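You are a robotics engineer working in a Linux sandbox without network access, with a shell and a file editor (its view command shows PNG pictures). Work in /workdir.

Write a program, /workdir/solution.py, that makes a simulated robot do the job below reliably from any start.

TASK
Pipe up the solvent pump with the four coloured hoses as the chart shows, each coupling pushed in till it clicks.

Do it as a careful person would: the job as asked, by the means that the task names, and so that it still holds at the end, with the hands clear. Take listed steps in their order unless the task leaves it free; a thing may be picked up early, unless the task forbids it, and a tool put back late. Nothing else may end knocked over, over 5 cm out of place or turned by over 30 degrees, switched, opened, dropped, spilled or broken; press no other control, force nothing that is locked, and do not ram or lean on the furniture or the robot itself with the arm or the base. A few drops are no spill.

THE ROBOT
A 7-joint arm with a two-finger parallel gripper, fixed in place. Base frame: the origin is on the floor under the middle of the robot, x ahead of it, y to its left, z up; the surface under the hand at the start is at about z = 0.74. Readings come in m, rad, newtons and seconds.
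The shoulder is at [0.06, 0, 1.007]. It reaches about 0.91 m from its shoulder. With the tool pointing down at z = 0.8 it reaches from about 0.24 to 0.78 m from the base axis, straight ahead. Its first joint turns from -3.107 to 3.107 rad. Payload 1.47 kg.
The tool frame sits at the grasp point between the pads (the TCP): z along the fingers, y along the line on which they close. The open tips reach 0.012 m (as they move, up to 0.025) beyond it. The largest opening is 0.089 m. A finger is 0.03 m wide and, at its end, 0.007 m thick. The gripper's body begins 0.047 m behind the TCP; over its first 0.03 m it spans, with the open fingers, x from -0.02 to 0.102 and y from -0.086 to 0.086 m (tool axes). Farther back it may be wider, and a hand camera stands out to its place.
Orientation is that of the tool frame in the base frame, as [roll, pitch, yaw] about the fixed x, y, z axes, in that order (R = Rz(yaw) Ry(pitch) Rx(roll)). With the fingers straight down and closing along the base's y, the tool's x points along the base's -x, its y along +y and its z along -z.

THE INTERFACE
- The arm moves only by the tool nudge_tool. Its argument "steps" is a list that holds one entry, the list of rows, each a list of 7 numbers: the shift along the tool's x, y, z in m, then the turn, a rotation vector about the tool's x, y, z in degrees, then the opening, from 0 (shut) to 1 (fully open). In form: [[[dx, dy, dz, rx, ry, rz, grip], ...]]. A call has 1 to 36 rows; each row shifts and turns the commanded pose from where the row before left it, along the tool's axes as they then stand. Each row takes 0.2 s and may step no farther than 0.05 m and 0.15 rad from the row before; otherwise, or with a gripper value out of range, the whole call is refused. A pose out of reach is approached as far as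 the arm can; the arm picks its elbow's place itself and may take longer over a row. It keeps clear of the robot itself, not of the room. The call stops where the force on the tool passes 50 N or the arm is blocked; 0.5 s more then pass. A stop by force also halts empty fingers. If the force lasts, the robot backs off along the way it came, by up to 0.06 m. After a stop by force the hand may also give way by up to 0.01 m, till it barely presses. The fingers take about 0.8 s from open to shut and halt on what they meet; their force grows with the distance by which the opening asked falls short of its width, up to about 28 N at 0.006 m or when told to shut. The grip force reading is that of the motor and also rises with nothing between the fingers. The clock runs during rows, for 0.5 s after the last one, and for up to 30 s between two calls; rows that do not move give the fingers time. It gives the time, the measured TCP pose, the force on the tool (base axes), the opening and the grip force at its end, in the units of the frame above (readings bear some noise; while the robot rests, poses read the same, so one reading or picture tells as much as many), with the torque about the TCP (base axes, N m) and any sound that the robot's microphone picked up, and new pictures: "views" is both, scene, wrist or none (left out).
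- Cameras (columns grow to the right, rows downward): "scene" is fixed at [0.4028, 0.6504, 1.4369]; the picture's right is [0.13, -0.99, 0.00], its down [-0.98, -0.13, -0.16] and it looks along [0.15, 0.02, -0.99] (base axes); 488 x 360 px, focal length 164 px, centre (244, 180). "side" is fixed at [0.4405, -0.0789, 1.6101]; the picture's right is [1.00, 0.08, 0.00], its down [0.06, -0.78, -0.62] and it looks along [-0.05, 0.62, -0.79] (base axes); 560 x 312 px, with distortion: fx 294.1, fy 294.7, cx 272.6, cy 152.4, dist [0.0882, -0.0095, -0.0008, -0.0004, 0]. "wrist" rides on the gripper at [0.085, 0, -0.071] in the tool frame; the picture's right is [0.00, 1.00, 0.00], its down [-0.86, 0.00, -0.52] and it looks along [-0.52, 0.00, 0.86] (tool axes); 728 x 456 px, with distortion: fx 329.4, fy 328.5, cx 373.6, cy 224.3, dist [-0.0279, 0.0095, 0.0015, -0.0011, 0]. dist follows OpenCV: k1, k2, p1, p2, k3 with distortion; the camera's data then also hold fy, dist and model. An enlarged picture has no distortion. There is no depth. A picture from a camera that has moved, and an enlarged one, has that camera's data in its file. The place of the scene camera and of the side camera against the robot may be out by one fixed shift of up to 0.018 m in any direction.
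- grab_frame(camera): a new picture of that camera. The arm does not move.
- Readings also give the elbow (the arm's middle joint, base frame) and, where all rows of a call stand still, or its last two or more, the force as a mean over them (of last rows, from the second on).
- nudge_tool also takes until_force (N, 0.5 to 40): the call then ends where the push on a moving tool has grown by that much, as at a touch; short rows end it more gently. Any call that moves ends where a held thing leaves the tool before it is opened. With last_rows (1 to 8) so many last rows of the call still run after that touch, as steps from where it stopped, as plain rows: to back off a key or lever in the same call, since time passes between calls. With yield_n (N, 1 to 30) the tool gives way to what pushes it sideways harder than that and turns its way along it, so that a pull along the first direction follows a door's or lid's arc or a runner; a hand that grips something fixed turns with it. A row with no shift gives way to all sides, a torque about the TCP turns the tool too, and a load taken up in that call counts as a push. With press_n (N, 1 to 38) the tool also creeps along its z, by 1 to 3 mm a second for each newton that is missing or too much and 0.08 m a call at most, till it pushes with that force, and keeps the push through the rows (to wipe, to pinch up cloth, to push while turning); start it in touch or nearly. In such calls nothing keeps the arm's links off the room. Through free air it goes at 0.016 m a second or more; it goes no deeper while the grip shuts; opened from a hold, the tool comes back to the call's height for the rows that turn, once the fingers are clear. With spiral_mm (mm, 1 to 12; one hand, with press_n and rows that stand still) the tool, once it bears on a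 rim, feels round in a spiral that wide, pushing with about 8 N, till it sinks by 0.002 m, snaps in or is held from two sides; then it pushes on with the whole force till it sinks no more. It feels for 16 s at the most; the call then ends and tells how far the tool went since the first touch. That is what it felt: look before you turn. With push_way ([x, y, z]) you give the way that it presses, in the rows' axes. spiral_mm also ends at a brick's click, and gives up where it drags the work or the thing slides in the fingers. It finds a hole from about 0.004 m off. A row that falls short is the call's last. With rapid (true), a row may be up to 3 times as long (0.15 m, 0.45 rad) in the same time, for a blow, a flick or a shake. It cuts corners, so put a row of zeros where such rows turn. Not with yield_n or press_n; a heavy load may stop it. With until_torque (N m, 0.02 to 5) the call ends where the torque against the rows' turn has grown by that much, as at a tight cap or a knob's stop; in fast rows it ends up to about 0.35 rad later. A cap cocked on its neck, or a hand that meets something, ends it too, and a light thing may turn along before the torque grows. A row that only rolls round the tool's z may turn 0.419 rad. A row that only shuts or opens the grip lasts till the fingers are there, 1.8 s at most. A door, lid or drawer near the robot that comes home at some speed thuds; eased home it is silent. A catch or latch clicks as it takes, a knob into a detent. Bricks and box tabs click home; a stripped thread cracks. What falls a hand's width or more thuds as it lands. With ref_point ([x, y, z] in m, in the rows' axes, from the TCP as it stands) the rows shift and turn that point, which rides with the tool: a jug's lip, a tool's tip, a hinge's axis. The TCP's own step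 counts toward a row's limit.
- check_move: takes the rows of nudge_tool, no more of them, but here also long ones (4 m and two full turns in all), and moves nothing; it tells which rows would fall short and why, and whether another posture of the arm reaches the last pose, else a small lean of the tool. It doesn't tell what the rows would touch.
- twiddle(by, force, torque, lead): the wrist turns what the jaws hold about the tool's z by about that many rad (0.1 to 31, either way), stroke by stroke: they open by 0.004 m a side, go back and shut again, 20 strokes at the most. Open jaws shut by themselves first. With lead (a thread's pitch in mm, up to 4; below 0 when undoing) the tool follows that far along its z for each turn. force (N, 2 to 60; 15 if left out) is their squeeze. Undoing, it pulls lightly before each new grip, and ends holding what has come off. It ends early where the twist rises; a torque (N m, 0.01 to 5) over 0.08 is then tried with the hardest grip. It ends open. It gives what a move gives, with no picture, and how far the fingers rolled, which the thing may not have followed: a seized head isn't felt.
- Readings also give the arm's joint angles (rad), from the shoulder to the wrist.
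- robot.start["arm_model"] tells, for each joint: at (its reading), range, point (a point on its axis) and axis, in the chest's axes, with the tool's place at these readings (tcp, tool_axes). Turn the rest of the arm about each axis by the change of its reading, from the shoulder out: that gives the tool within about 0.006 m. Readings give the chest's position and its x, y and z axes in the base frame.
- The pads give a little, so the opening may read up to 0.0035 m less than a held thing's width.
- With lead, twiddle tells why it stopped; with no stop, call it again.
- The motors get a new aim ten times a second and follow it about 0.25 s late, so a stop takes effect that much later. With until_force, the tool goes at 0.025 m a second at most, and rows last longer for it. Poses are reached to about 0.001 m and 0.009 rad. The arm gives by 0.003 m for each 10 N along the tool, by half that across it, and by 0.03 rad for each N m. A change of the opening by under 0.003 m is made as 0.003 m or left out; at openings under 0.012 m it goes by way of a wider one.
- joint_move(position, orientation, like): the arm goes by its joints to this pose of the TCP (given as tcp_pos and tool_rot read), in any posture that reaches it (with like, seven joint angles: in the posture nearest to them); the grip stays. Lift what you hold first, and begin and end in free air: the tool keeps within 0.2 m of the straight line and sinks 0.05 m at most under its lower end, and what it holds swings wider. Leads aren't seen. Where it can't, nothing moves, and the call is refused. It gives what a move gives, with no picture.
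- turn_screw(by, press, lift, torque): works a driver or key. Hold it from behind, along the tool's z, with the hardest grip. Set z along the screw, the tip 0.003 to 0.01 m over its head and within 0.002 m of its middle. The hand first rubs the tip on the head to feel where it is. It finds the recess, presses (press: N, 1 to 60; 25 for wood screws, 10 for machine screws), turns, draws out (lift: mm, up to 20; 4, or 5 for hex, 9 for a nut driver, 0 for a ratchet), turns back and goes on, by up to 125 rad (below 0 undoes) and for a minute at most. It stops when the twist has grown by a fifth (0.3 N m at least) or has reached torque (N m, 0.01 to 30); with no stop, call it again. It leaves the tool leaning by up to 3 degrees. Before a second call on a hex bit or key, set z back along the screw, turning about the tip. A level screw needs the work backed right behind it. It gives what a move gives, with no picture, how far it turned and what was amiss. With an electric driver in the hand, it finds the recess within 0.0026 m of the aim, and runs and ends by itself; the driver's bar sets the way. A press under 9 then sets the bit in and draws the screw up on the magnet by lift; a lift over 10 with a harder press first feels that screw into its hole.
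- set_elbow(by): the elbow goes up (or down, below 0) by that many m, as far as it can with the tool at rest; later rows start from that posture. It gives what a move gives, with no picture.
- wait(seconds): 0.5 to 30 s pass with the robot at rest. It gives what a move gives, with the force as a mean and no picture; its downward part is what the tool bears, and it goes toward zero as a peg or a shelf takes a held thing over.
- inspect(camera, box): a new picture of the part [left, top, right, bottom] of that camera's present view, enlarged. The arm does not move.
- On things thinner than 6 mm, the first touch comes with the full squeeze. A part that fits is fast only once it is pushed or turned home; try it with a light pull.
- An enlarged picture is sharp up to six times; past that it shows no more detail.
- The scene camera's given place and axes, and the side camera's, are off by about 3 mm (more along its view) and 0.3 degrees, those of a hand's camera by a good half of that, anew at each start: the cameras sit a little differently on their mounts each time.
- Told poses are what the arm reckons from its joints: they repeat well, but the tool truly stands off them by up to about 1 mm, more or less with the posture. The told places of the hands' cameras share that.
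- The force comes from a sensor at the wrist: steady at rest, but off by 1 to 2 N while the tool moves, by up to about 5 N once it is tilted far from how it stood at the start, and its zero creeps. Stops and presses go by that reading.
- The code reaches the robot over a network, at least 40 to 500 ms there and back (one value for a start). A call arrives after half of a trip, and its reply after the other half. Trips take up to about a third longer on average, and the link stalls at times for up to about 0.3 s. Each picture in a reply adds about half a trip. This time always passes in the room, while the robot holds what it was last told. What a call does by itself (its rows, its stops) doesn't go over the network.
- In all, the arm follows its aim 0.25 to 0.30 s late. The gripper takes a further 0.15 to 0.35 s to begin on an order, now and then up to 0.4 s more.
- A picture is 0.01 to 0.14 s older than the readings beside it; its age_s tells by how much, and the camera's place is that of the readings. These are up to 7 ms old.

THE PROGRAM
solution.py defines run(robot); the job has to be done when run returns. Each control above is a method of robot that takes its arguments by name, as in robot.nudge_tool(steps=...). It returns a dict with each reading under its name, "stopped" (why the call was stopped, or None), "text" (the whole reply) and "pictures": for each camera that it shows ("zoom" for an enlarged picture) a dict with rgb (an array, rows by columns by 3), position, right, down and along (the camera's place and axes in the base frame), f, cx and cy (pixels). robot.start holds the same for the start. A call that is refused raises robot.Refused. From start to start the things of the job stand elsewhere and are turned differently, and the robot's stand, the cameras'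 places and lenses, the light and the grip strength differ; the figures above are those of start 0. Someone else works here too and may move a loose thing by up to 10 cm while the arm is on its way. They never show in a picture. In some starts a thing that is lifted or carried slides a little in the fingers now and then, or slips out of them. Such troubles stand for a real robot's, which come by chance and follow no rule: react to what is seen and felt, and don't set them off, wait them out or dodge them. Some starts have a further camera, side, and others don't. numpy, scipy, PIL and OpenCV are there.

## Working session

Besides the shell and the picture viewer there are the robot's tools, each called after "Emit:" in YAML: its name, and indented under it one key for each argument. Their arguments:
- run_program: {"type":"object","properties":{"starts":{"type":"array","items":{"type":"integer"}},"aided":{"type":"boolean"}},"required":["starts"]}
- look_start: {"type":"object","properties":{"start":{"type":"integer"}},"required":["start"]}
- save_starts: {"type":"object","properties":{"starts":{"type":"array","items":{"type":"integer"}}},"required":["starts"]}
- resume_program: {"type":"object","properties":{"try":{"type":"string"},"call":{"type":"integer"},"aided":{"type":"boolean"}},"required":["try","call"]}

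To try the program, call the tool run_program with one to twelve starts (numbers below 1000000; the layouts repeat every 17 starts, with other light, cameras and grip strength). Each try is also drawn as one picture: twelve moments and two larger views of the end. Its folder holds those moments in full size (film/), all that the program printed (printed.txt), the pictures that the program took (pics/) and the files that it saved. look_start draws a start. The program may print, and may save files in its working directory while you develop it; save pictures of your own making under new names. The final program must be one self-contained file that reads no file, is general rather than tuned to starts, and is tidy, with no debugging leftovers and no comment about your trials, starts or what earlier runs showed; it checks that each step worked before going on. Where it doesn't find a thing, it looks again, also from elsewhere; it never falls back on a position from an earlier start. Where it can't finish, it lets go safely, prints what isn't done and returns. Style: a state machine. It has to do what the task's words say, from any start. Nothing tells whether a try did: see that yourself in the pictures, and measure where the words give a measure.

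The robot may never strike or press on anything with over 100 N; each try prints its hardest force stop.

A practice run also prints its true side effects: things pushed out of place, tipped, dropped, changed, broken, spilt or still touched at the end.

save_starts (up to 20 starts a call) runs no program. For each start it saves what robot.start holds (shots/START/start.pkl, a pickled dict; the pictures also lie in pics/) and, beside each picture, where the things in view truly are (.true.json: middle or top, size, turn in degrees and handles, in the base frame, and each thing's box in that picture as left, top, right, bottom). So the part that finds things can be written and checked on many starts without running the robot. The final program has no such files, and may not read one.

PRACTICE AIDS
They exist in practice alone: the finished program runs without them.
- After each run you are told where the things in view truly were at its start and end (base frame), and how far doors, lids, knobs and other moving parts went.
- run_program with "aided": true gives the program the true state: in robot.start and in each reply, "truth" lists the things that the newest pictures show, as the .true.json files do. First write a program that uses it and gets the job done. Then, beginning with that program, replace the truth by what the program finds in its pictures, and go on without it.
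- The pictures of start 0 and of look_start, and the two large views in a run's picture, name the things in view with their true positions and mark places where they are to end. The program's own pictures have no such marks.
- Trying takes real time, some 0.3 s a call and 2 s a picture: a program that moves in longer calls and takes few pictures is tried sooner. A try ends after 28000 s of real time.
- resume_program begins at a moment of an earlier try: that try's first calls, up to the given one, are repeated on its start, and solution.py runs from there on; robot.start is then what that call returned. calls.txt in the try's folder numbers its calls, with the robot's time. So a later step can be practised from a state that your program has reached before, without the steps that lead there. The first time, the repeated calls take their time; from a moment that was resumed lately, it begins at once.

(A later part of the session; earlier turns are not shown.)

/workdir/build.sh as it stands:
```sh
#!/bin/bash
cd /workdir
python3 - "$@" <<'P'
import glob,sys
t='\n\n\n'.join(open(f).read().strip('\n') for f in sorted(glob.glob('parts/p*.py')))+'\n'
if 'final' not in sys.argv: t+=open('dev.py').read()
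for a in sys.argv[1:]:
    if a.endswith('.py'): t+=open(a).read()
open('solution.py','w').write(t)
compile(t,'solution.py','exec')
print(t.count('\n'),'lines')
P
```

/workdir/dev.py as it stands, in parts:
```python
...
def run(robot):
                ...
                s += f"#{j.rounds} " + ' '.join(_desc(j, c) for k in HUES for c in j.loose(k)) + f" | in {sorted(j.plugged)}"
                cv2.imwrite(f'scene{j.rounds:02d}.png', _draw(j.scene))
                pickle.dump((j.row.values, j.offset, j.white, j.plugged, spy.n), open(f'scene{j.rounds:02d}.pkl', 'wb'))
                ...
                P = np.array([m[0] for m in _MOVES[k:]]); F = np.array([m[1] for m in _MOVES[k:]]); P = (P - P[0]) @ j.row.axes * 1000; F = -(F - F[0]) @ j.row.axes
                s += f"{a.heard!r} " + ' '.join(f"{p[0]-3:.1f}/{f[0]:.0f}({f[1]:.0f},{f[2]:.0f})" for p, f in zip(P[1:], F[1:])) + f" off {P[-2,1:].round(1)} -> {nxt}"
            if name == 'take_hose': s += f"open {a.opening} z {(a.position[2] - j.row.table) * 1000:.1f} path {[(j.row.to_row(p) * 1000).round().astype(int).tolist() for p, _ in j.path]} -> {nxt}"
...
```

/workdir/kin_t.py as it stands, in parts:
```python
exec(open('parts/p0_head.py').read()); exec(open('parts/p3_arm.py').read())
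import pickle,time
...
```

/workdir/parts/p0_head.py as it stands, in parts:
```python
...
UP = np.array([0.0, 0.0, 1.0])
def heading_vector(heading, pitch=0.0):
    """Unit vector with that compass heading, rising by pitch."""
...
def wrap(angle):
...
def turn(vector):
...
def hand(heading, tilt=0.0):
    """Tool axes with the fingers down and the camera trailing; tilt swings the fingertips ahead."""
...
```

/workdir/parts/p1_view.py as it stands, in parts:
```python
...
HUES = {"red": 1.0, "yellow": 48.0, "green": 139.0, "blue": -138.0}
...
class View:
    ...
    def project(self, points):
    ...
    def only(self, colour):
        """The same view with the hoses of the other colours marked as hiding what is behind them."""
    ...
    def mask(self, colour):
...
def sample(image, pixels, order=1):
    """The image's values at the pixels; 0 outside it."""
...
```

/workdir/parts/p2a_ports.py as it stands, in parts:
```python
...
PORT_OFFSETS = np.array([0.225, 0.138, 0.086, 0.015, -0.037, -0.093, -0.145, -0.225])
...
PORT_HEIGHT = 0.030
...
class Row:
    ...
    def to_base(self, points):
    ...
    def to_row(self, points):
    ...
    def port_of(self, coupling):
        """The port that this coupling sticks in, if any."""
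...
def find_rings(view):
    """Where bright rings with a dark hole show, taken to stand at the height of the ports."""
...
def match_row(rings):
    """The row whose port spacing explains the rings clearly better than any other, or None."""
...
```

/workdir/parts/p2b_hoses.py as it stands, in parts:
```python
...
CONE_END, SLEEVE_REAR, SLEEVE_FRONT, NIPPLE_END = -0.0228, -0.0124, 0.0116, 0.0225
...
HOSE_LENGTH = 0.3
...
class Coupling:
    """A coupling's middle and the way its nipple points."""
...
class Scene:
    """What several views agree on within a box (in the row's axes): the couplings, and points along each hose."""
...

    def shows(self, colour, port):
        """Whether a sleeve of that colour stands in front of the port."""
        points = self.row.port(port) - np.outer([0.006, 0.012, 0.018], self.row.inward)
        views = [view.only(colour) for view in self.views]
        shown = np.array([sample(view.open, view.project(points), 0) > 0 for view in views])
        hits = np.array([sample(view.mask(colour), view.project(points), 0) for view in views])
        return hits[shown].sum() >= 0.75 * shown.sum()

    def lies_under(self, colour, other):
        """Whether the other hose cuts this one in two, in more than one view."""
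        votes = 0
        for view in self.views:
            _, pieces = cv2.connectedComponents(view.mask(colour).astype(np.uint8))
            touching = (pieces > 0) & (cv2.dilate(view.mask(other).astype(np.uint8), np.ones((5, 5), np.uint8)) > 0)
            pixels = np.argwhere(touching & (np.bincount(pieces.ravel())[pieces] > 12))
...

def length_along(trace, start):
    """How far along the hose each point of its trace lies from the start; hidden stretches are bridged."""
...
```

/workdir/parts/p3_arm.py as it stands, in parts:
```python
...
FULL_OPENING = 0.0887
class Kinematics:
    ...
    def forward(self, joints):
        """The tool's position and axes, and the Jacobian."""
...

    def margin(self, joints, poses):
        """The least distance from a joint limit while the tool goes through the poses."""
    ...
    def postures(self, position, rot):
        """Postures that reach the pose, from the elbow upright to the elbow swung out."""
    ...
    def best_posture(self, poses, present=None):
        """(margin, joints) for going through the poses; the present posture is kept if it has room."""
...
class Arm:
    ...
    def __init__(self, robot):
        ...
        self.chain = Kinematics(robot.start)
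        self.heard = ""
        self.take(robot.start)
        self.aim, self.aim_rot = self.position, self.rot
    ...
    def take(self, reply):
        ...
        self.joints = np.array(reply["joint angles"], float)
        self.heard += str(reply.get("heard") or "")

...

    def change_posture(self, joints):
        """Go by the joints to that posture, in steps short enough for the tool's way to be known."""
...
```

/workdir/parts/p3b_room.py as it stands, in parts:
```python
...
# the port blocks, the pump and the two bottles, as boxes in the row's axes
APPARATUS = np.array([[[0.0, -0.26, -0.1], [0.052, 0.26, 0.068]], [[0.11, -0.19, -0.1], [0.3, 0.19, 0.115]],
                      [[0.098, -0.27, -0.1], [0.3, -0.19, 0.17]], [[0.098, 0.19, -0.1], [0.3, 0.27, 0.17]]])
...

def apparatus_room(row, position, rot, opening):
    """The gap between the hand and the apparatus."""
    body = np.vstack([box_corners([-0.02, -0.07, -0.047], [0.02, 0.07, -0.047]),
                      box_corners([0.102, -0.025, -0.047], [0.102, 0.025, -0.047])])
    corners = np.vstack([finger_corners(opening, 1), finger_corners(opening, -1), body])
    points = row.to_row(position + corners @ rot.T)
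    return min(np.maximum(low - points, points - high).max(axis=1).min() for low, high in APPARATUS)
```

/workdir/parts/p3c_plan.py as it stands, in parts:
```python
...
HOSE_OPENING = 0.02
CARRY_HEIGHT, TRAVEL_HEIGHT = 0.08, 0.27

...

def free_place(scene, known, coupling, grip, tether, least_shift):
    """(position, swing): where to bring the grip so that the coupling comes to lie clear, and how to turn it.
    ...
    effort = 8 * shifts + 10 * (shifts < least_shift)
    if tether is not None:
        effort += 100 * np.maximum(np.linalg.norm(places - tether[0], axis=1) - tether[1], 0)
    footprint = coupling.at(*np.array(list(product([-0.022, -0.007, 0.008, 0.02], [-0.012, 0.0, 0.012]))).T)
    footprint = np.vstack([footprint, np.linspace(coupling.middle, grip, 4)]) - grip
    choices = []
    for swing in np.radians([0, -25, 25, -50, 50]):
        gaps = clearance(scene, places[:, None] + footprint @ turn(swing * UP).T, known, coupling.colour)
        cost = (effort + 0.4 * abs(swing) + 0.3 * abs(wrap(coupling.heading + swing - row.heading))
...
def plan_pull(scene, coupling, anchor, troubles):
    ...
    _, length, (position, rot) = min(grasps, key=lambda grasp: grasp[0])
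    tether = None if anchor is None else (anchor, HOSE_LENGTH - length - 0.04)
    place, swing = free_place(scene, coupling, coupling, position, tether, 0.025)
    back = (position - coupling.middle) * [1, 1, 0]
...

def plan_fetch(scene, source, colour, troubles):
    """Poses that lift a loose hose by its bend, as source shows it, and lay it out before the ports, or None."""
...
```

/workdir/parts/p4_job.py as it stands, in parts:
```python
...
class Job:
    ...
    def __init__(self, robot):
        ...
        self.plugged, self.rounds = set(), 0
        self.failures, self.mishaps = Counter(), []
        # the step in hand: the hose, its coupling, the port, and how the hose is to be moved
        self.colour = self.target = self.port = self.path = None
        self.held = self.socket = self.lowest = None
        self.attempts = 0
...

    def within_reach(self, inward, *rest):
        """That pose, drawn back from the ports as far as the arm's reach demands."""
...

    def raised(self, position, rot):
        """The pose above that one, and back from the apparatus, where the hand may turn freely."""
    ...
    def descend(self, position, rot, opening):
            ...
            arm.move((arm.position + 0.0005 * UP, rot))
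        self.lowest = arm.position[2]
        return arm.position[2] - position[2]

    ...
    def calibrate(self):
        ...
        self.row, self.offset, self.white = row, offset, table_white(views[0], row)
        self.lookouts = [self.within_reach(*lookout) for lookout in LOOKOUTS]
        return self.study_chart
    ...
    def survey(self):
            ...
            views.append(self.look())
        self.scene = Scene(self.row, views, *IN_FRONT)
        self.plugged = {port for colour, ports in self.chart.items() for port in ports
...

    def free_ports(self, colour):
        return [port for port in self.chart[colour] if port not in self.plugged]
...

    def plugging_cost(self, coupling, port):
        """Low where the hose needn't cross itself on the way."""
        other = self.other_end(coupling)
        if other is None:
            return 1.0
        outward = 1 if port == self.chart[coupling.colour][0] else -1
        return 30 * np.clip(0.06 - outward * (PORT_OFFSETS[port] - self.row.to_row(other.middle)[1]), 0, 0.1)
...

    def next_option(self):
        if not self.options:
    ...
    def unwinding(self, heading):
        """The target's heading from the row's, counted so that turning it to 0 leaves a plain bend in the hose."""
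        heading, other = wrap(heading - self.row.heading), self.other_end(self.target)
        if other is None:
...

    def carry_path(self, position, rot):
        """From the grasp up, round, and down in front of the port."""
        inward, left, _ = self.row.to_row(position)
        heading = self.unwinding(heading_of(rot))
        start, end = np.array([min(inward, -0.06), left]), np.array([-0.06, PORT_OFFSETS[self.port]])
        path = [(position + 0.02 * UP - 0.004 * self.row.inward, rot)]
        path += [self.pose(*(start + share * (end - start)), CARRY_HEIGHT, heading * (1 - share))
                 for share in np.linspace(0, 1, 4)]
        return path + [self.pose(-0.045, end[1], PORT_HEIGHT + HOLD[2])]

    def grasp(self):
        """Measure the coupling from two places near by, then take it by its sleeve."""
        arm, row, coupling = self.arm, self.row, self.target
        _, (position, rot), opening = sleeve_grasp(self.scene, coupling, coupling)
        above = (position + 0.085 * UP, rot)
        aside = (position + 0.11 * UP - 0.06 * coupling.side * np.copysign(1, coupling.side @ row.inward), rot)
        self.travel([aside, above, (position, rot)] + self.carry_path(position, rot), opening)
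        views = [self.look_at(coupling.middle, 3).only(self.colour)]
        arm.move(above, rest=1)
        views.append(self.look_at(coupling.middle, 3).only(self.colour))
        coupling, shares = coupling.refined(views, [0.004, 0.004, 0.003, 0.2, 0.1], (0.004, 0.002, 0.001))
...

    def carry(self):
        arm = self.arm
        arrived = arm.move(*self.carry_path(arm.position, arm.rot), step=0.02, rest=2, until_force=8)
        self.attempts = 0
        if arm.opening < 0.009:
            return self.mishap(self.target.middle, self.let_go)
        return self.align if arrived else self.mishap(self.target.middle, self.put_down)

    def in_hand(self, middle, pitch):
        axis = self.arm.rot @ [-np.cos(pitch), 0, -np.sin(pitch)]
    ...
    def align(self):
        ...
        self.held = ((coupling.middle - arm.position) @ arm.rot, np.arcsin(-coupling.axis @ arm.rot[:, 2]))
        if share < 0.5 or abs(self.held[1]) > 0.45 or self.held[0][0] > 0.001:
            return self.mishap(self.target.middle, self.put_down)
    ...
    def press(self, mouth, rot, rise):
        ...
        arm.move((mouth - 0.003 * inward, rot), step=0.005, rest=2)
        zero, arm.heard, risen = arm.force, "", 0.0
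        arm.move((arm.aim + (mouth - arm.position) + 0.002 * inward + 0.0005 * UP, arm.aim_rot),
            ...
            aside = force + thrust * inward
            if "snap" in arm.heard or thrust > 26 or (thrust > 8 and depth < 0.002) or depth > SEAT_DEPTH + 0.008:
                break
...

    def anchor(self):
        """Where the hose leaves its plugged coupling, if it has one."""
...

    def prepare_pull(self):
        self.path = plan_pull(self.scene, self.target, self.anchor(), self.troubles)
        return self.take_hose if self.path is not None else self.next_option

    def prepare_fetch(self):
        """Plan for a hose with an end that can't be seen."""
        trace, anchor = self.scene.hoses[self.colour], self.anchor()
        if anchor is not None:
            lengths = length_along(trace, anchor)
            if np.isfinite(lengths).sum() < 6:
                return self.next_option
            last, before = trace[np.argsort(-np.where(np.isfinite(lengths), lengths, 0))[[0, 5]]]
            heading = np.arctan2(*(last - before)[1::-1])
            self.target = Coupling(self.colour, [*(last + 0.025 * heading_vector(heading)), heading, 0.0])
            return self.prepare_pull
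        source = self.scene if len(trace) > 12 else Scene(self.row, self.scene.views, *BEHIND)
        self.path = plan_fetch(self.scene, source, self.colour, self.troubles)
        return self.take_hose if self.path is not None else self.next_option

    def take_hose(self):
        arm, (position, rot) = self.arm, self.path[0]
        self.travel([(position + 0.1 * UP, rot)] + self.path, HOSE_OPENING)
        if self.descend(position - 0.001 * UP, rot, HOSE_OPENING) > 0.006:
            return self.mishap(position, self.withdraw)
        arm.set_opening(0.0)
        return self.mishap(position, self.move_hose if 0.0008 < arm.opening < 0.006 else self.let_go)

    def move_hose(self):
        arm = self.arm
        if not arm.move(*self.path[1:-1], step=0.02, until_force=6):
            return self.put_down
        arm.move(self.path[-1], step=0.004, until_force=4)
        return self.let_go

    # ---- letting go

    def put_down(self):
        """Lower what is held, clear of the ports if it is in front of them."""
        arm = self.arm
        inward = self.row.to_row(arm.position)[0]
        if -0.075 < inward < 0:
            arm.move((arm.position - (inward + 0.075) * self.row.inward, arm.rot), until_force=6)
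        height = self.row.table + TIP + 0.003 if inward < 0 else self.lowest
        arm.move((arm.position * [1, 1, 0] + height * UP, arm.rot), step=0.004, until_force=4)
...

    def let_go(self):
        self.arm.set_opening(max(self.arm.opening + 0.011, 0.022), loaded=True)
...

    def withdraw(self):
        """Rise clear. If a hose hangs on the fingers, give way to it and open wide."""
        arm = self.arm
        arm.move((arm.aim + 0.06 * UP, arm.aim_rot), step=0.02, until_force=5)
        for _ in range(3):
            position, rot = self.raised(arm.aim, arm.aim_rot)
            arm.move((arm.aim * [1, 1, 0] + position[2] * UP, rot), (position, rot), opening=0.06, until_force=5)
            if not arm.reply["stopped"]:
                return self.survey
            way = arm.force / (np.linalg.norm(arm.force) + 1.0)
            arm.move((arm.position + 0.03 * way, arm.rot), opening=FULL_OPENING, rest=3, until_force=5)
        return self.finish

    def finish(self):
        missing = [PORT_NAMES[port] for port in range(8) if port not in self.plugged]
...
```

View /workdir/v/a.png

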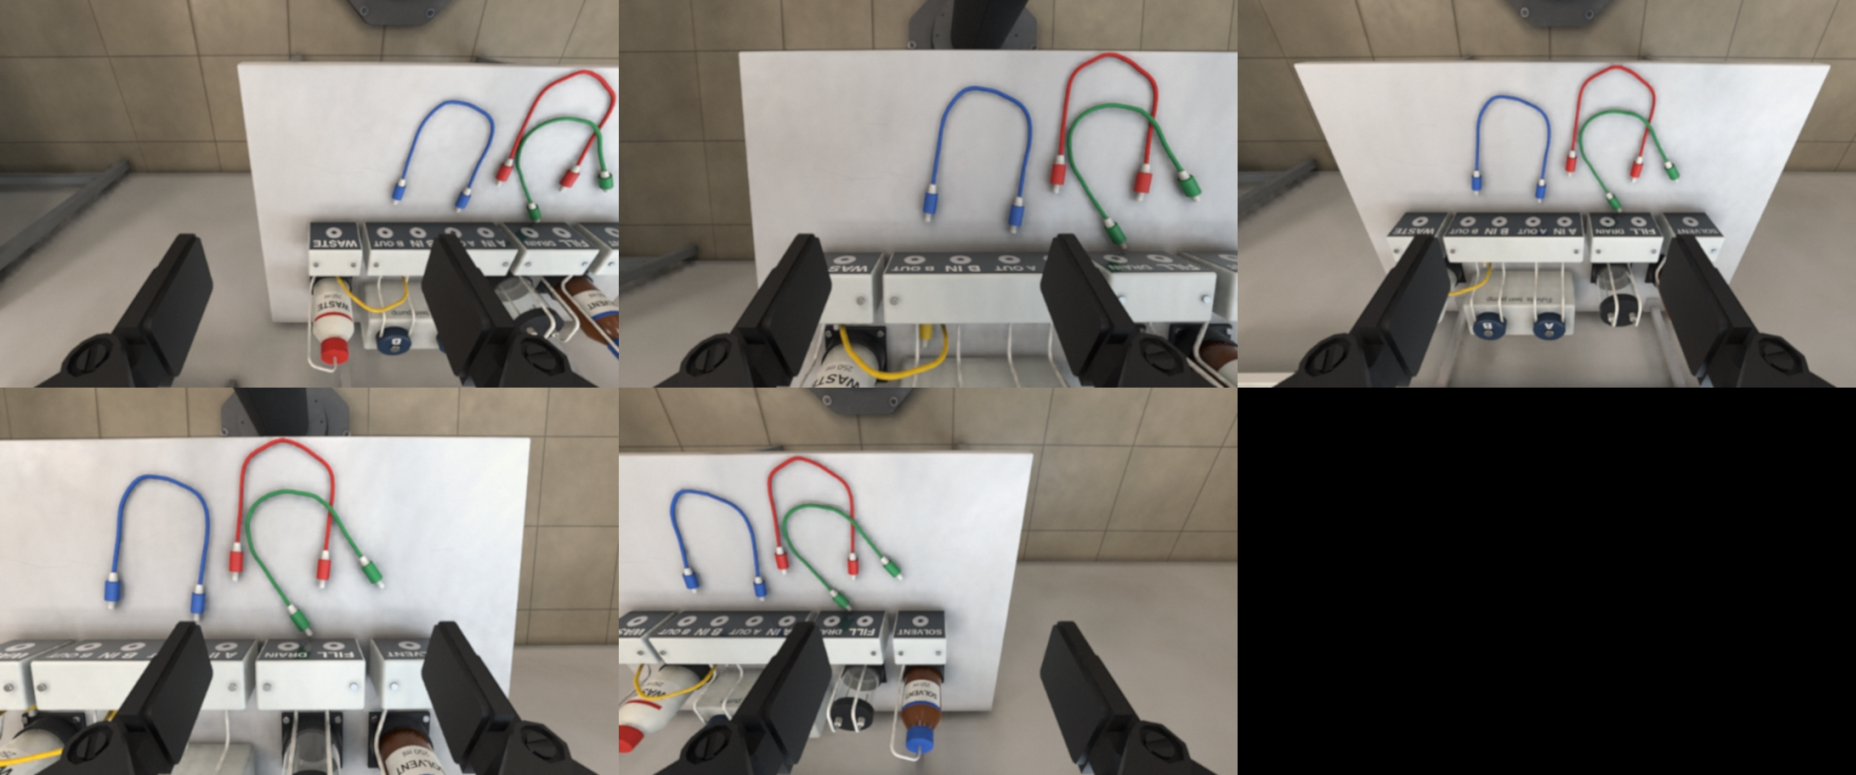

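```bash
cd /workdir && cp -r parts parts_013 && python3 - <<'P'
import re
def sub(f,a,b):
    s=open(f).read(); assert s.count(a)==1,(f,a,s.count(a)); open(f,'w').write(s.replace(a,b))
def between(f,a,b,new):
    s=open(f).read(); i=s.index(a); j=s.index(b,i) if b else len(s); open(f,'w').write(s[:i]+new+s[j:])

# ---- arm
f='parts/p3_arm.py'
between(f,'    def change_posture(',None,'''    def venture(self, poses):
        """Take what is held through the poses by feel. If it catches, go back the same way and return False."""
        way = [(self.aim, self.aim_rot)]
        for pose in poses:
            self.move(pose, step=0.02, until_force=5)
            if self.reply["stopped"]:
                if self.opening > 0.0008:
                    self.move(*way[:0:-1], (way[0][0] + 0.003 * UP, way[0][1]), step=0.02, until_force=5)
                return False
            way.append(pose)
        return True

    def change_posture(self, joints):
        """Go by the joints to that posture, in short steps that keep the tool near the straight line."""
        chain, start, origin = self.chain, self.joints, self.position
        goal = chain.forward(joints)[0]
        count = int(np.abs(joints - start)[:6].max() / 0.8) + 1
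        for share in np.arange(1, count + 1) / count:
            like = chain.shifted(start + share * (joints - start), origin + share * (goal - origin))
            position, rot, _ = chain.forward(like)
            try:
                self.take(self.robot.joint_move(position=position.tolist(), like=like.tolist(),
                                                orientation=Rotation.from_matrix(rot).as_euler("xyz").tolist()))
            except self.robot.Refused:
                return False
            self.aim, self.aim_rot = self.position, self.rot
            if self.reply["stopped"]:
                return False
        return True
''')
sub(f,'''    def margin(self, joints, poses):''','''    def shifted(self, joints, position):
        """Joint angles near the given ones that bring the tool to the position, whichever way it then points."""
        for _ in range(6):
            at, _, jacobian = self.forward(joints)
            joints = np.clip(joints + np.linalg.pinv(jacobian[:3], 0.05) @ (position - at), self.low, self.high)
        return joints

    def within_reach(self, position, rot):
        """That pose, drawn towards the robot as far as the arm's reach demands."""
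        outward = position * [1, 1, 0] / np.linalg.norm(position[:2])
        while position @ outward > 0.45 and next(self.postures(position + 0.02 * outward, rot), None) is None:
            position = position - 0.02 * outward
        return position, rot

    def margin(self, joints, poses):''')
sub(f,'''        self.heard = ""
        self.take(robot.start)''','''        self.sounds = Counter()
        self.take(robot.start)''')
sub(f,'''        self.heard += str(reply.get("heard") or "")''','''        self.sounds.update(sound for sound in ("snap", "pop") if sound in str(reply.get("heard")))''')

# ---- room
f='parts/p3b_room.py'
sub(f,'[[0.0, -0.26, -0.1], [0.052, 0.26, 0.068]]','[[0.0, -0.269, -0.1], [0.052, 0.269, 0.066]]')
between(f,'def apparatus_room',None,'''def apparatus_room(row, position, rot, opening):
    """The gap between the hand and the apparatus."""
    heights = np.arange(0.0, 0.072, 0.003)[:, None]
    finger = np.stack(np.broadcast_arrays(np.linspace(-FINGER_HALF_WIDTH, FINGER_HALF_WIDTH, 7), opening / 2
                                          + np.interp(heights, FINGER_HEIGHTS, FINGER_BULGE), TIP - heights), axis=2)
    body = np.mgrid[-0.02:0.103:0.02, -0.07:0.071:0.02, -0.047:0:1].reshape(3, -1).T
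    points = np.vstack([finger.reshape(-1, 3), finger.reshape(-1, 3) * [1, -1, 1], body])
    points = row.to_row(position + points @ rot.T)
    return min(np.maximum(low - points, points - high).max(axis=1).min() for low, high in APPARATUS)
''')

# ---- scene
f='parts/p2b_hoses.py'
between(f,'    def shows(','    def lies_under','''    def shows(self, colour, port):
        """How well the views agree that a sleeve of that colour stands in front of the port, from 0 to 1."""
        points = self.row.port(port) - np.outer([0.006, 0.012, 0.018], self.row.inward)
        views = [view.only(colour) for view in self.views]
        shown = np.array([sample(view.open, view.project(points), 0) > 0 for view in views])
        hits = np.array([sample(view.mask(colour), view.project(points), 0) for view in views])
        return (hits[shown].sum() + 1) / (shown.sum() + 1)

    def gap_at(self, port):
        """How far the sleeve that was found in this port stands off the face."""
        return max((-self.row.to_row(coupling.middle)[0] - SLEEVE_FRONT for coupling in self.couplings
                    if self.row.port_of(coupling) == port), default=0.0)

''')

# ---- plans
f='parts/p3c_plan.py'
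sub(f,'CARRY_HEIGHT, TRAVEL_HEIGHT = 0.08, 0.27','''CARRY_HEIGHT, TRAVEL_HEIGHT, HANG_HEIGHT = 0.08, 0.27, 0.37
# places along and across a coupling that have to be clear for the fingers to take it
FOOTPRINT = np.array(list(product([-0.022, -0.007, 0.008, 0.02], [-0.012, 0.0, 0.012]))).T''')
sub(f,'''    footprint = coupling.at(*np.array(list(product([-0.022, -0.007, 0.008, 0.02], [-0.012, 0.0, 0.012]))).T)
    footprint = np.vstack([footprint, np.linspace(coupling.middle, grip, 4)]) - grip
''','''    footprint = np.vstack([coupling.at(*FOOTPRINT), np.linspace(coupling.middle, grip, 4)]) - grip
''')
between(f,'def plan_fetch',None,'''def plan_landing(scene, colour, port, side):
    """For a hose that hangs from the hand and bends to that side: (clearance, poses) that lay it down by the port.

    The hose springs into its bend as it comes down. The hand gives way to that, so that the free coupling stays
    where it first touches, and this place is chosen to be clear.
    """
    row, offset = scene.row, PORT_OFFSETS[port]
    spots = [(out, aside) for out, aside in product(np.arange(0.055, 0.14, 0.01), np.arange(0.09, 0.171, 0.01))
             if aside > 0.05 + 0.5 * out and abs(offset + side * aside) < 0.27]
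    places = []
    for out, aside in spots:
        heading = row.heading + side * (6 * (out + aside) - 0.8)
        coupling = Coupling(colour, [*row.to_base([-out, offset + side * aside, 0.0]), heading, 0.0])
        touch = row.to_base([-1.3 * out, offset + side * (aside - 0.015), 0.0])
        places.append(np.vstack([coupling.at(*FOOTPRINT), touch]))
    gaps = np.minimum(clearance(scene, np.array(places), colour=colour), 0.03)
    merits = gaps.min(axis=1) + 0.5 * gaps.mean(axis=1) - 0.05 * np.linalg.norm(np.array(spots) - [0.08, 0.125], axis=1)
    out, aside = spots[np.argmax(merits)]
    way = [(0.085, 0.075, HANG_HEIGHT), (0.085, 0.075, 0.29), (0.065, 0.102, 0.22), (0.03, 0.13, 0.17), (0, 0.135, 0.12)]
    return merits.max() / 1.5, [(row.to_base([ahead - 1.42 * out, offset + side * (aside - back), height]),
                                 hand(row.heading)) for ahead, back, height in way]


def plan_fetch(scene, source, colour, troubles):
    """Poses that lift a loose hose by its bend, as source shows it, and lay it out before the ports, or None."""
    row, trace = scene.row, source.hoses[colour]
    local = row.to_row(trace)
    couplings = [coupling for coupling in source.couplings if coupling.colour == colour]
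    # the bend is the part farthest from the couplings; where they don't show, the most outward and highest part
    bend = 2 * local[:, 2] - local[:, 0]
    if len(couplings) == 2:
        bend = np.min([np.linalg.norm(trace - coupling.middle, axis=1) for coupling in couplings], axis=0)
    grasps = [(3 * troubles(pose[0]) - 60 * bend[index] - min(room, 0.008) / 0.004, pose)
              for room, index, pose in hose_grasps(source, colour)]
    if not grasps:
        return None
    position, rot = min(grasps, key=lambda grasp: grasp[0])[1]
    ends = [coupling.middle for coupling in couplings]
    legs = (np.mean(ends if len(ends) == 2 else trace, axis=0) - position) * [1, 1, 0] + 0.02 * row.inward
    legs += 0.03 * rot[:, 1] * np.sign(legs @ rot[:, 1])
    legs /= np.linalg.norm(legs)
    level = turn(wrap(row.heading - np.arctan2(legs[1], legs[0])) * UP) @ rot
    places = np.mgrid[-0.09:-0.045:0.01, -0.19:0.191:0.01, 0:1].reshape(3, -1).T
    spots = np.array([list(product([-0.025, -0.01, 0.01], side * np.array([0.045, 0.06, 0.075]), [0.0]))
                      for side in (1, -1)])
    gaps = np.minimum(clearance(scene, row.to_base(places[:, None, None] + spots), colour=colour), 0.03)
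    merits = (gaps.mean(axis=2) + gaps.min(axis=2)).sum(axis=1) + gaps.min(axis=2).max(axis=1)
    inward, left, _ = places[np.argmax(merits - 0.05 * np.abs(places[:, 1]))]
    behind = row.to_row(position)[0] > 0
    drawn = position + 0.02 * UP if behind else position + 0.05 * UP - 0.05 * legs
    path = [(position, rot), (drawn, rot), (at_height(row, drawn, 0.33), rot)]
    laying = [(0.0, 0.33), (0.0, 0.2), (-0.05, 0.17), (-0.11, 0.11), (-0.13, 0.06), (-0.135, TIP + 0.004)]
    return path + [(row.to_base([inward + back, left, height]), level) for back, height in laying]
''')

# ---- job
f='parts/p4_job.py'
between(f,'    def within_reach(','    def raised','')
sub(f,'[self.within_reach(*lookout) for lookout in LOOKOUTS]','[arm.chain.within_reach(*self.pose(*lookout)) for lookout in LOOKOUTS]')
sub(f,'''        self.failures, self.mishaps = Counter(), []''','''        self.failures, self.mishaps, self.options = Counter(), [], []''')
between(f,'        self.scene = Scene(self.row, views, *IN_FRONT)','    def free_ports','''        earlier, self.scene = self.scene, Scene(self.row, views, *IN_FRONT)
        if any(len(trace) < 12 and (earlier is None or len(earlier.hoses[colour]) >= 12)
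               for colour, trace in self.scene.hoses.items()):
            return self.survey
        popped = self.arm.sounds.pop("pop", 0)
        kept = {port for colour, ports in self.chart.items() for port in self.plugged.intersection(ports)
                if self.scene.shows(colour, port) > (0.75 if popped else 0.4) and self.scene.gap_at(port) < 0.005}
        if popped and kept and kept == self.plugged:
            kept.remove(max(kept, key=self.scene.gap_at))
        self.plugged = kept
        return self.choose

''')
between(f,'    def plugging_cost','    def next_option','''    def landing(self, colour, port):
        return plan_landing(self.scene, colour, port, -1 if port == self.chart[colour][0] else 1)

    def choose(self):
        """Weigh the steps that are open. A hose that is half plugged in comes first, and one on top before one below."""
        unfinished = [colour for colour in self.chart if self.free_ports(colour)]
        if not unfinished or self.rounds > MOST_ROUNDS:
            return self.finish
        options = []
        for colour in unfinished:
            loose, free = self.loose(colour), self.free_ports(colour)
            cost = 3 * sum(self.scene.lies_under(colour, other) for other in unfinished if other != colour)
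            cost += self.failures[colour] - 6 * (len(free) == 1)
            for coupling in loose:
                port, room = self.port_for(coupling), sleeve_grasp(self.scene, coupling, coupling)[0]
                if self.row.port_of(coupling) in free:
                    options.append((cost - 10, self.shove, colour, coupling, self.row.port_of(coupling)))
                    continue
                if room > 0 and self.troubles(coupling.middle) < 2:
                    ease = min(room / 0.008, 1) + (self.landing(colour, port)[0] / 0.025 if len(free) == 2 else 0)
                    options.append((cost - ease, self.grasp, colour, coupling, port))
                if len(free) == 1:
                    options.append((cost + 1, self.prepare_pull, colour, coupling, None))
            if len(free) == 2:
                strayed = (self.row.to_row(self.scene.hoses[colour])[:, 0].max(initial=-1) > -0.015
                           and not any(option[2] == colour for option in options))
                options.append((cost + (-2 if strayed else 1), self.prepare_fetch, colour, None, None))
            elif not loose:
                options.append((cost + 1, self.prepare_pull, colour, None, None))
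        self.options = sorted(options, key=lambda option: option[0])
        return self.next_option

''')
between(f,'    def carry_path','    def grasp(self)','''    def carry_path(self, position, rot):
        """From the grasp up, over, and down in front of the port.

        A hose with both ends loose is lifted till it hangs free, so that it comes to lie on top of the others.
        """
        inward, left, _ = self.row.to_row(position)
        start, end = np.array([min(inward, -0.06), left]), np.array([-0.06, PORT_OFFSETS[self.port]])
        if self.seated(self.colour):
            heading = self.unwinding(heading_of(rot))
            over = [self.pose(*(start + share * (end - start)), CARRY_HEIGHT, heading * (1 - share))
                    for share in np.linspace(0, 1, 4)]
        else:
            over = [self.pose(*start, CARRY_HEIGHT, heading_of(rot) - self.row.heading),
                    self.pose(max(start[0], -0.13), left, HANG_HEIGHT), *self.landing(self.colour, self.port)[1],
                    self.pose(*end, CARRY_HEIGHT)]
            over = [self.arm.chain.within_reach(*pose) for pose in over]
        return [(position + 0.02 * UP - 0.004 * self.row.inward, rot), *over,
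                self.pose(-0.045, end[1], PORT_HEIGHT + HOLD[2])]

''')
sub(f,'''        self.travel([aside, above, (position, rot)] + self.carry_path(position, rot), opening)
''','''        self.travel([aside, above, (position, rot)] + self.carry_path(position, rot), opening)
''')
between(f,'    def carry(self)','    def in_hand','''    def carry(self):
        arm, self.attempts = self.arm, 0
        path = self.carry_path(arm.position, arm.rot)
        if not arm.venture(path) or arm.opening < 0.009:
            return self.mishap(self.target.middle, self.let_go)
        return self.align if arm.move(path[-1], rest=2) else self.mishap(self.target.middle, self.put_down)

''')
sub(f,'abs(self.held[1]) > 0.45','not -0.42 < self.held[1] < 0.24')
sub(f,'''        zero, arm.heard, risen = arm.force, "", 0.0''','''        zero, arm.sounds["snap"], risen = arm.force, 0, 0.0''')
s=open(f).read().replace('"snap" in arm.heard','arm.sounds["snap"]'); open(f,'w').write(s)
between(f,'    def anchor(self)','    def take_hose','''    def prepare_pull(self):
        """Plan for the loose end of a half plugged hose. If its coupling doesn't show, it lies where the hose ends."""
        trace, anchor = self.scene.hoses[self.colour], self.seated(self.colour)[0].at(CONE_END)
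        if self.target is None:
            lengths = length_along(trace, anchor)
            if np.isfinite(lengths).sum() < 6:
                return self.next_option
            last, before = trace[np.argsort(-np.where(np.isfinite(lengths), lengths, 0))[[0, 5]]]
            heading = np.arctan2(*(last - before)[1::-1])
            self.target = Coupling(self.colour, [*(last + 0.025 * heading_vector(heading)), heading, 0.0])
        self.path = plan_pull(self.scene, self.target, anchor, self.troubles)
        return self.take_hose if self.path is not None else self.next_option

    def prepare_fetch(self):
        """Plan for a loose hose whose couplings can't be taken where they lie."""
        if len(self.scene.hoses[self.colour]) < 12:
            return self.look_behind
        self.path = plan_fetch(self.scene, self.scene, self.colour, self.troubles)
        return self.take_hose if self.path is not None else self.next_option

    def look_behind(self):
        """A hose that isn't in front of the ports may stand up behind their blocks. Look there from four sides."""
        rough = self.row.to_row(Scene(self.row, self.scene.views, *BEHIND).hoses[self.colour])
        left = np.median(rough[:, 1]) if len(rough) else 0.17 * (self.rounds % 3 - 1)
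        views = []
        for heading, tilt in [(0.6, 0.3), (0.0, 0.0), (0.0, 0.7), (-0.6, 0.3)]:
            middle, rot = self.pose(0.06, left, 0.11, heading, tilt)
            self.travel([self.arm.chain.within_reach(middle - rot @ [-0.055, 0.0, 0.16], rot)], FULL_OPENING)
            views.append(self.look())
        self.path = plan_fetch(self.scene, Scene(self.row, views, *BEHIND), self.colour, self.troubles)
        return self.take_hose if self.path is not None else self.next_option

''')
sub(f,'''        self.travel([(position + 0.1 * UP, rot)] + self.path, HOSE_OPENING)''','''        self.path[1:] = [arm.chain.within_reach(*pose) for pose in self.path[1:]]
        self.travel([(position + 0.1 * UP, rot)] + self.path, HOSE_OPENING)''')
between(f,'    def move_hose','    # ---- letting go','''    def move_hose(self):
        if self.arm.venture(self.path[1:-1]):
            self.arm.move(self.path[-1], step=0.004, until_force=4)
        return self.let_go

''')
between(f,'    def put_down','    def let_go','''    def put_down(self):
        """Lay the coupling down a little way back from the ports."""
        self.arm.move((self.arm.position - 0.03 * self.row.inward, self.arm.rot), until_force=5)
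        self.arm.move((at_height(self.row, self.arm.position, TIP + 0.003), self.arm.rot), step=0.004, until_force=4)
        return self.let_go

''')
between(f,'    def withdraw','    def finish','''    def withdraw(self):
        """Rise clear. If a hose hangs on the fingers, give way to it, work the fingers and try again more firmly."""
        arm = self.arm
        arm.move((arm.aim + 0.06 * UP, arm.aim_rot), step=0.02, until_force=5)
        for opening, force in [(0.06, 5), (FULL_OPENING, 5), (0.025, 8), (FULL_OPENING, 14), (0.04, 22)]:
            position, rot = self.raised(arm.aim, arm.aim_rot)
            arm.move((arm.aim * [1, 1, 0] + position[2] * UP, rot), (position, rot), opening=opening, until_force=force)
            if not arm.reply["stopped"]:
                return self.survey
            arm.move((arm.position + 0.02 * arm.force / (np.linalg.norm(arm.force) + 1.0), arm.rot), until_force=5)
        return self.finish

''')
sub(f,'''        self.lowest = arm.position[2]
''','')
sub(f,'self.held = self.socket = self.lowest = None','self.held = self.socket = None')
sub(f,'''        if other is None:
            return heading
''','')
sub(f,'''        heading, other = wrap(heading - self.row.heading), self.other_end(self.target)''','''        heading, other = wrap(heading - self.row.heading), self.seated(self.colour)[0]''')
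f='parts/p3c_plan.py'
sub(f,'''    tether = None if anchor is None else (anchor, HOSE_LENGTH - length - 0.04)
    place, swing = free_place(scene, coupling, coupling, position, tether, 0.025)''','''    reach = HOSE_LENGTH - length - 0.04
    place, swing = free_place(scene, coupling, position, anchor, reach)''')
sub(f,'''    if tether is not None:
        reach = max(tether[1], np.linalg.norm(position - anchor))
        path = [(anchor + (point - anchor) * min(1.0, reach / np.linalg.norm(point - anchor)), axes)
                for point, axes in path]
''','''    reach = max(reach, np.linalg.norm(position - anchor))
    path = [(anchor + (point - anchor) * min(1.0, reach / np.linalg.norm(point - anchor)), axes) for point, axes in path]
''')
between(f,'def free_place','    footprint = ','''def free_place(scene, coupling, grip, anchor, reach):
    """(position, swing): where to bring the grip, within reach of the anchor, so that the coupling comes to lie clear."""
    row = scene.row
    places = row.to_base(np.mgrid[-0.21:-0.04:0.01, -0.27:0.271:0.01, 0:1].reshape(3, -1).T)
    shifts = np.linalg.norm((places - grip)[:, :2], axis=1)
    effort = 8 * shifts + 10 * (shifts < 0.025) + 100 * np.maximum(np.linalg.norm(places - anchor, axis=1) - reach, 0)
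''')
sub(f,'.T, known, coupling.colour)','.T, coupling, coupling.colour)')
s=open('dev.py').read().replace("{a.heard!r}","{'snap' if a.sounds['snap'] else ''}").replace("""                cv2.imwrite(f'scene""","""                s += ' gaps ' + str([round(j.scene.gap_at(p) * 1000, 1) for p in sorted(j.plugged)]) + ' shows ' + str([round(float(j.scene.shows(c, p)), 1) for p in sorted(j.plugged) for c in j.chart if p in j.chart[c]])
                cv2.imwrite(f'scene""")
open('dev.py','w').write(s)
P
./build.sh
cat > t7.py <<'P'
# posture margins of first-end carries for all layouts, from the true places
import json,time
from lib import *
exec(open('parts/p4_job.py').read())
class R: pass
for s in range(17):
    st=start(s); r=R(); r.start=st; j=Job(r); j.row=match_row(find_rings(j.first_view))
    j.chart={'red': [6, 7], 'yellow': [2, 5], 'green': [1, 4], 'blue': [0, 3]}
    T=json.load(open(f'shots/{s}/pics/000_scene.true.json')); T=T if isinstance(T,list) else T['things']
    sc=Scene.__new__(Scene); sc.row=j.row; sc.hoses={c:np.zeros((0,3)) for c in HUES}
    sc.couplings=[Coupling(t['name'].split()[0],[*t['centre'],np.radians(t['yaw']+90),0]) for t in T if 'coupling' in t['name']]
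    j.scene=sc; out=[]; t0=time.time()
    for c in sc.couplings:
        j.colour=c.colour; j.target=c; o=j.other_end(c)
        if o is None: continue
        j.port=j.chart[c.colour][0 if (c.middle-o.middle)@c.side>0 else 1]
        room,(p,rot),op=sleeve_grasp(sc,c,c)
        path=j.carry_path(p,rot); poses=[(p+.085*UP,rot),(p,rot)]+path
        m,q=j.arm.chain.best_posture([j.raised(*poses[0])]+poses)
        out.append(f"{c.colour[0]}{j.port}:{m:.2f}/{room*1000:.0f}")
    print(s,j.row.values.round(2),' '.join(out),round(time.time()-t0,1))
P
python3 t7.py
```

```text
1448 lines
0 [0.47 0.52 0.74 0.78] g1:0.36/20 g4:0.22/20 r6:0.24/20 r7:0.21/20 b0:0.23/11 b3:0.06/12 y2:0.12/18 y5:0.23/10 2.1
1 [ 0.5   0.19  0.74 -0.  ] g1:0.50/20 g4:0.22/20 r6:0.35/7 r7:0.28/19 b0:0.26/9 b3:0.72/16 y2:0.61/20 y5:0.32/20 0.4
2 [ 0.55 -0.01  0.74 -0.  ] g1:0.32/-1 g4:0.30/-7 r6:0.20/-4 r7:0.15/20 b0:0.63/14 b3:0.39/7 y2:0.25/20 y5:0.45/6 0.5
3 [0.55 0.19 0.74 0.  ] g1:0.45/-10 g4:0.22/-4 r6:0.45/20 r7:0.38/6 b0:0.43/6 b3:0.44/19 y2:0.52/17 y5:0.26/17 0.6
4 [ 0.65 -0.01  0.74  0.  ] g1:0.37/20 g4:0.27/20 r6:0.22/20 r7:0.47/20 b0:0.23/20 b3:0.22/20 y2:0.27/3 y5:0.28/20 0.7
5 [0.6  0.09 0.74 0.  ] g1:0.56/20 g4:0.20/18 r6:0.22/16 r7:0.22/20 b0:0.31/17 b3:0.37/19 y2:0.29/7 y5:0.25/20 0.6
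6 [ 0.7  -0.    0.74 -0.01] g1:0.28/20 g4:0.31/20 r6:0.26/-8 r7:0.35/20 b0:0.24/20 b3:0.19/-8 y2:0.24/20 y5:0.25/18 1.1
7 [ 0.5   0.04  0.74 -0.01] g1:0.29/20 g4:0.56/20 r6:0.28/-1 r7:0.22/19 b0:0.54/18 b3:0.24/20 y2:0.45/20 y5:0.39/20 0.4
8 [ 0.6   0.09  0.74 -0.01] g1:0.24/20 g4:0.59/20 r6:0.31/3 r7:0.34/20 b0:0.28/3 b3:0.29/19 y2:0.29/20 y5:0.22/20 0.4
9 [ 0.5  -0.01  0.74 -0.  ] g1:0.30/17 g4:0.29/-7 r6:0.20/11 r7:0.54/20 b0:0.20/19 b3:0.32/20 y2:0.42/-9 y5:0.20/1 0.5
10 [0.6  0.04 0.74 0.  ] g1:0.54/-1 g4:0.35/-7 r6:0.23/20 r7:0.28/7 b0:0.48/-5 b3:0.49/15 y2:0.23/-1 y5:0.43/20 1.3
11 [0.5  0.27 0.74 0.78] g1:0.27/20 g4:0.32/20 r6:0.21/14 r7:0.39/20 b0:0.21/18 b3:0.39/4 y2:0.42/5 y5:0.22/20 1.0
12 [0.55 0.09 0.74 0.  ] g1:0.32/20 g4:0.50/20 r6:0.34/20 r7:0.41/7 b0:0.61/20 b3:0.23/20 y2:0.23/20 y5:0.28/20 0.8
13 [0.6  0.04 0.74 0.  ] g1:0.23/20 g4:0.40/20 r6:0.19/20 r7:0.30/7 b0:0.28/20 b3:0.34/6 y2:0.26/7 y5:0.21/20 0.7
14 [ 0.6   0.14  0.74 -0.  ] g1:0.33/20 g4:0.21/20 r6:0.25/20 r7:0.38/20 b0:0.47/20 b3:0.25/17 y2:0.36/20 y5:0.21/20 0.7
15 [ 0.65  0.14  0.74 -0.  ] r6:0.39/20 r7:0.24/20 b0:0.29/20 b3:0.30/7 y2:0.22/7 y5:0.22/20 0.7
16 [0.65 0.09 0.74 0.  ] g1:0.26/20 g4:0.21/6 r6:0.23/20 r7:0.33/20 b0:0.28/20 b3:0.22/18 y2:0.21/11 y5:0.24/20 0.6
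```

```bash
cd /workdir && echo "MOST_ROUNDS=20" > x_lim.py && ./build.sh x_lim.py
```

```text
1449 lines
```

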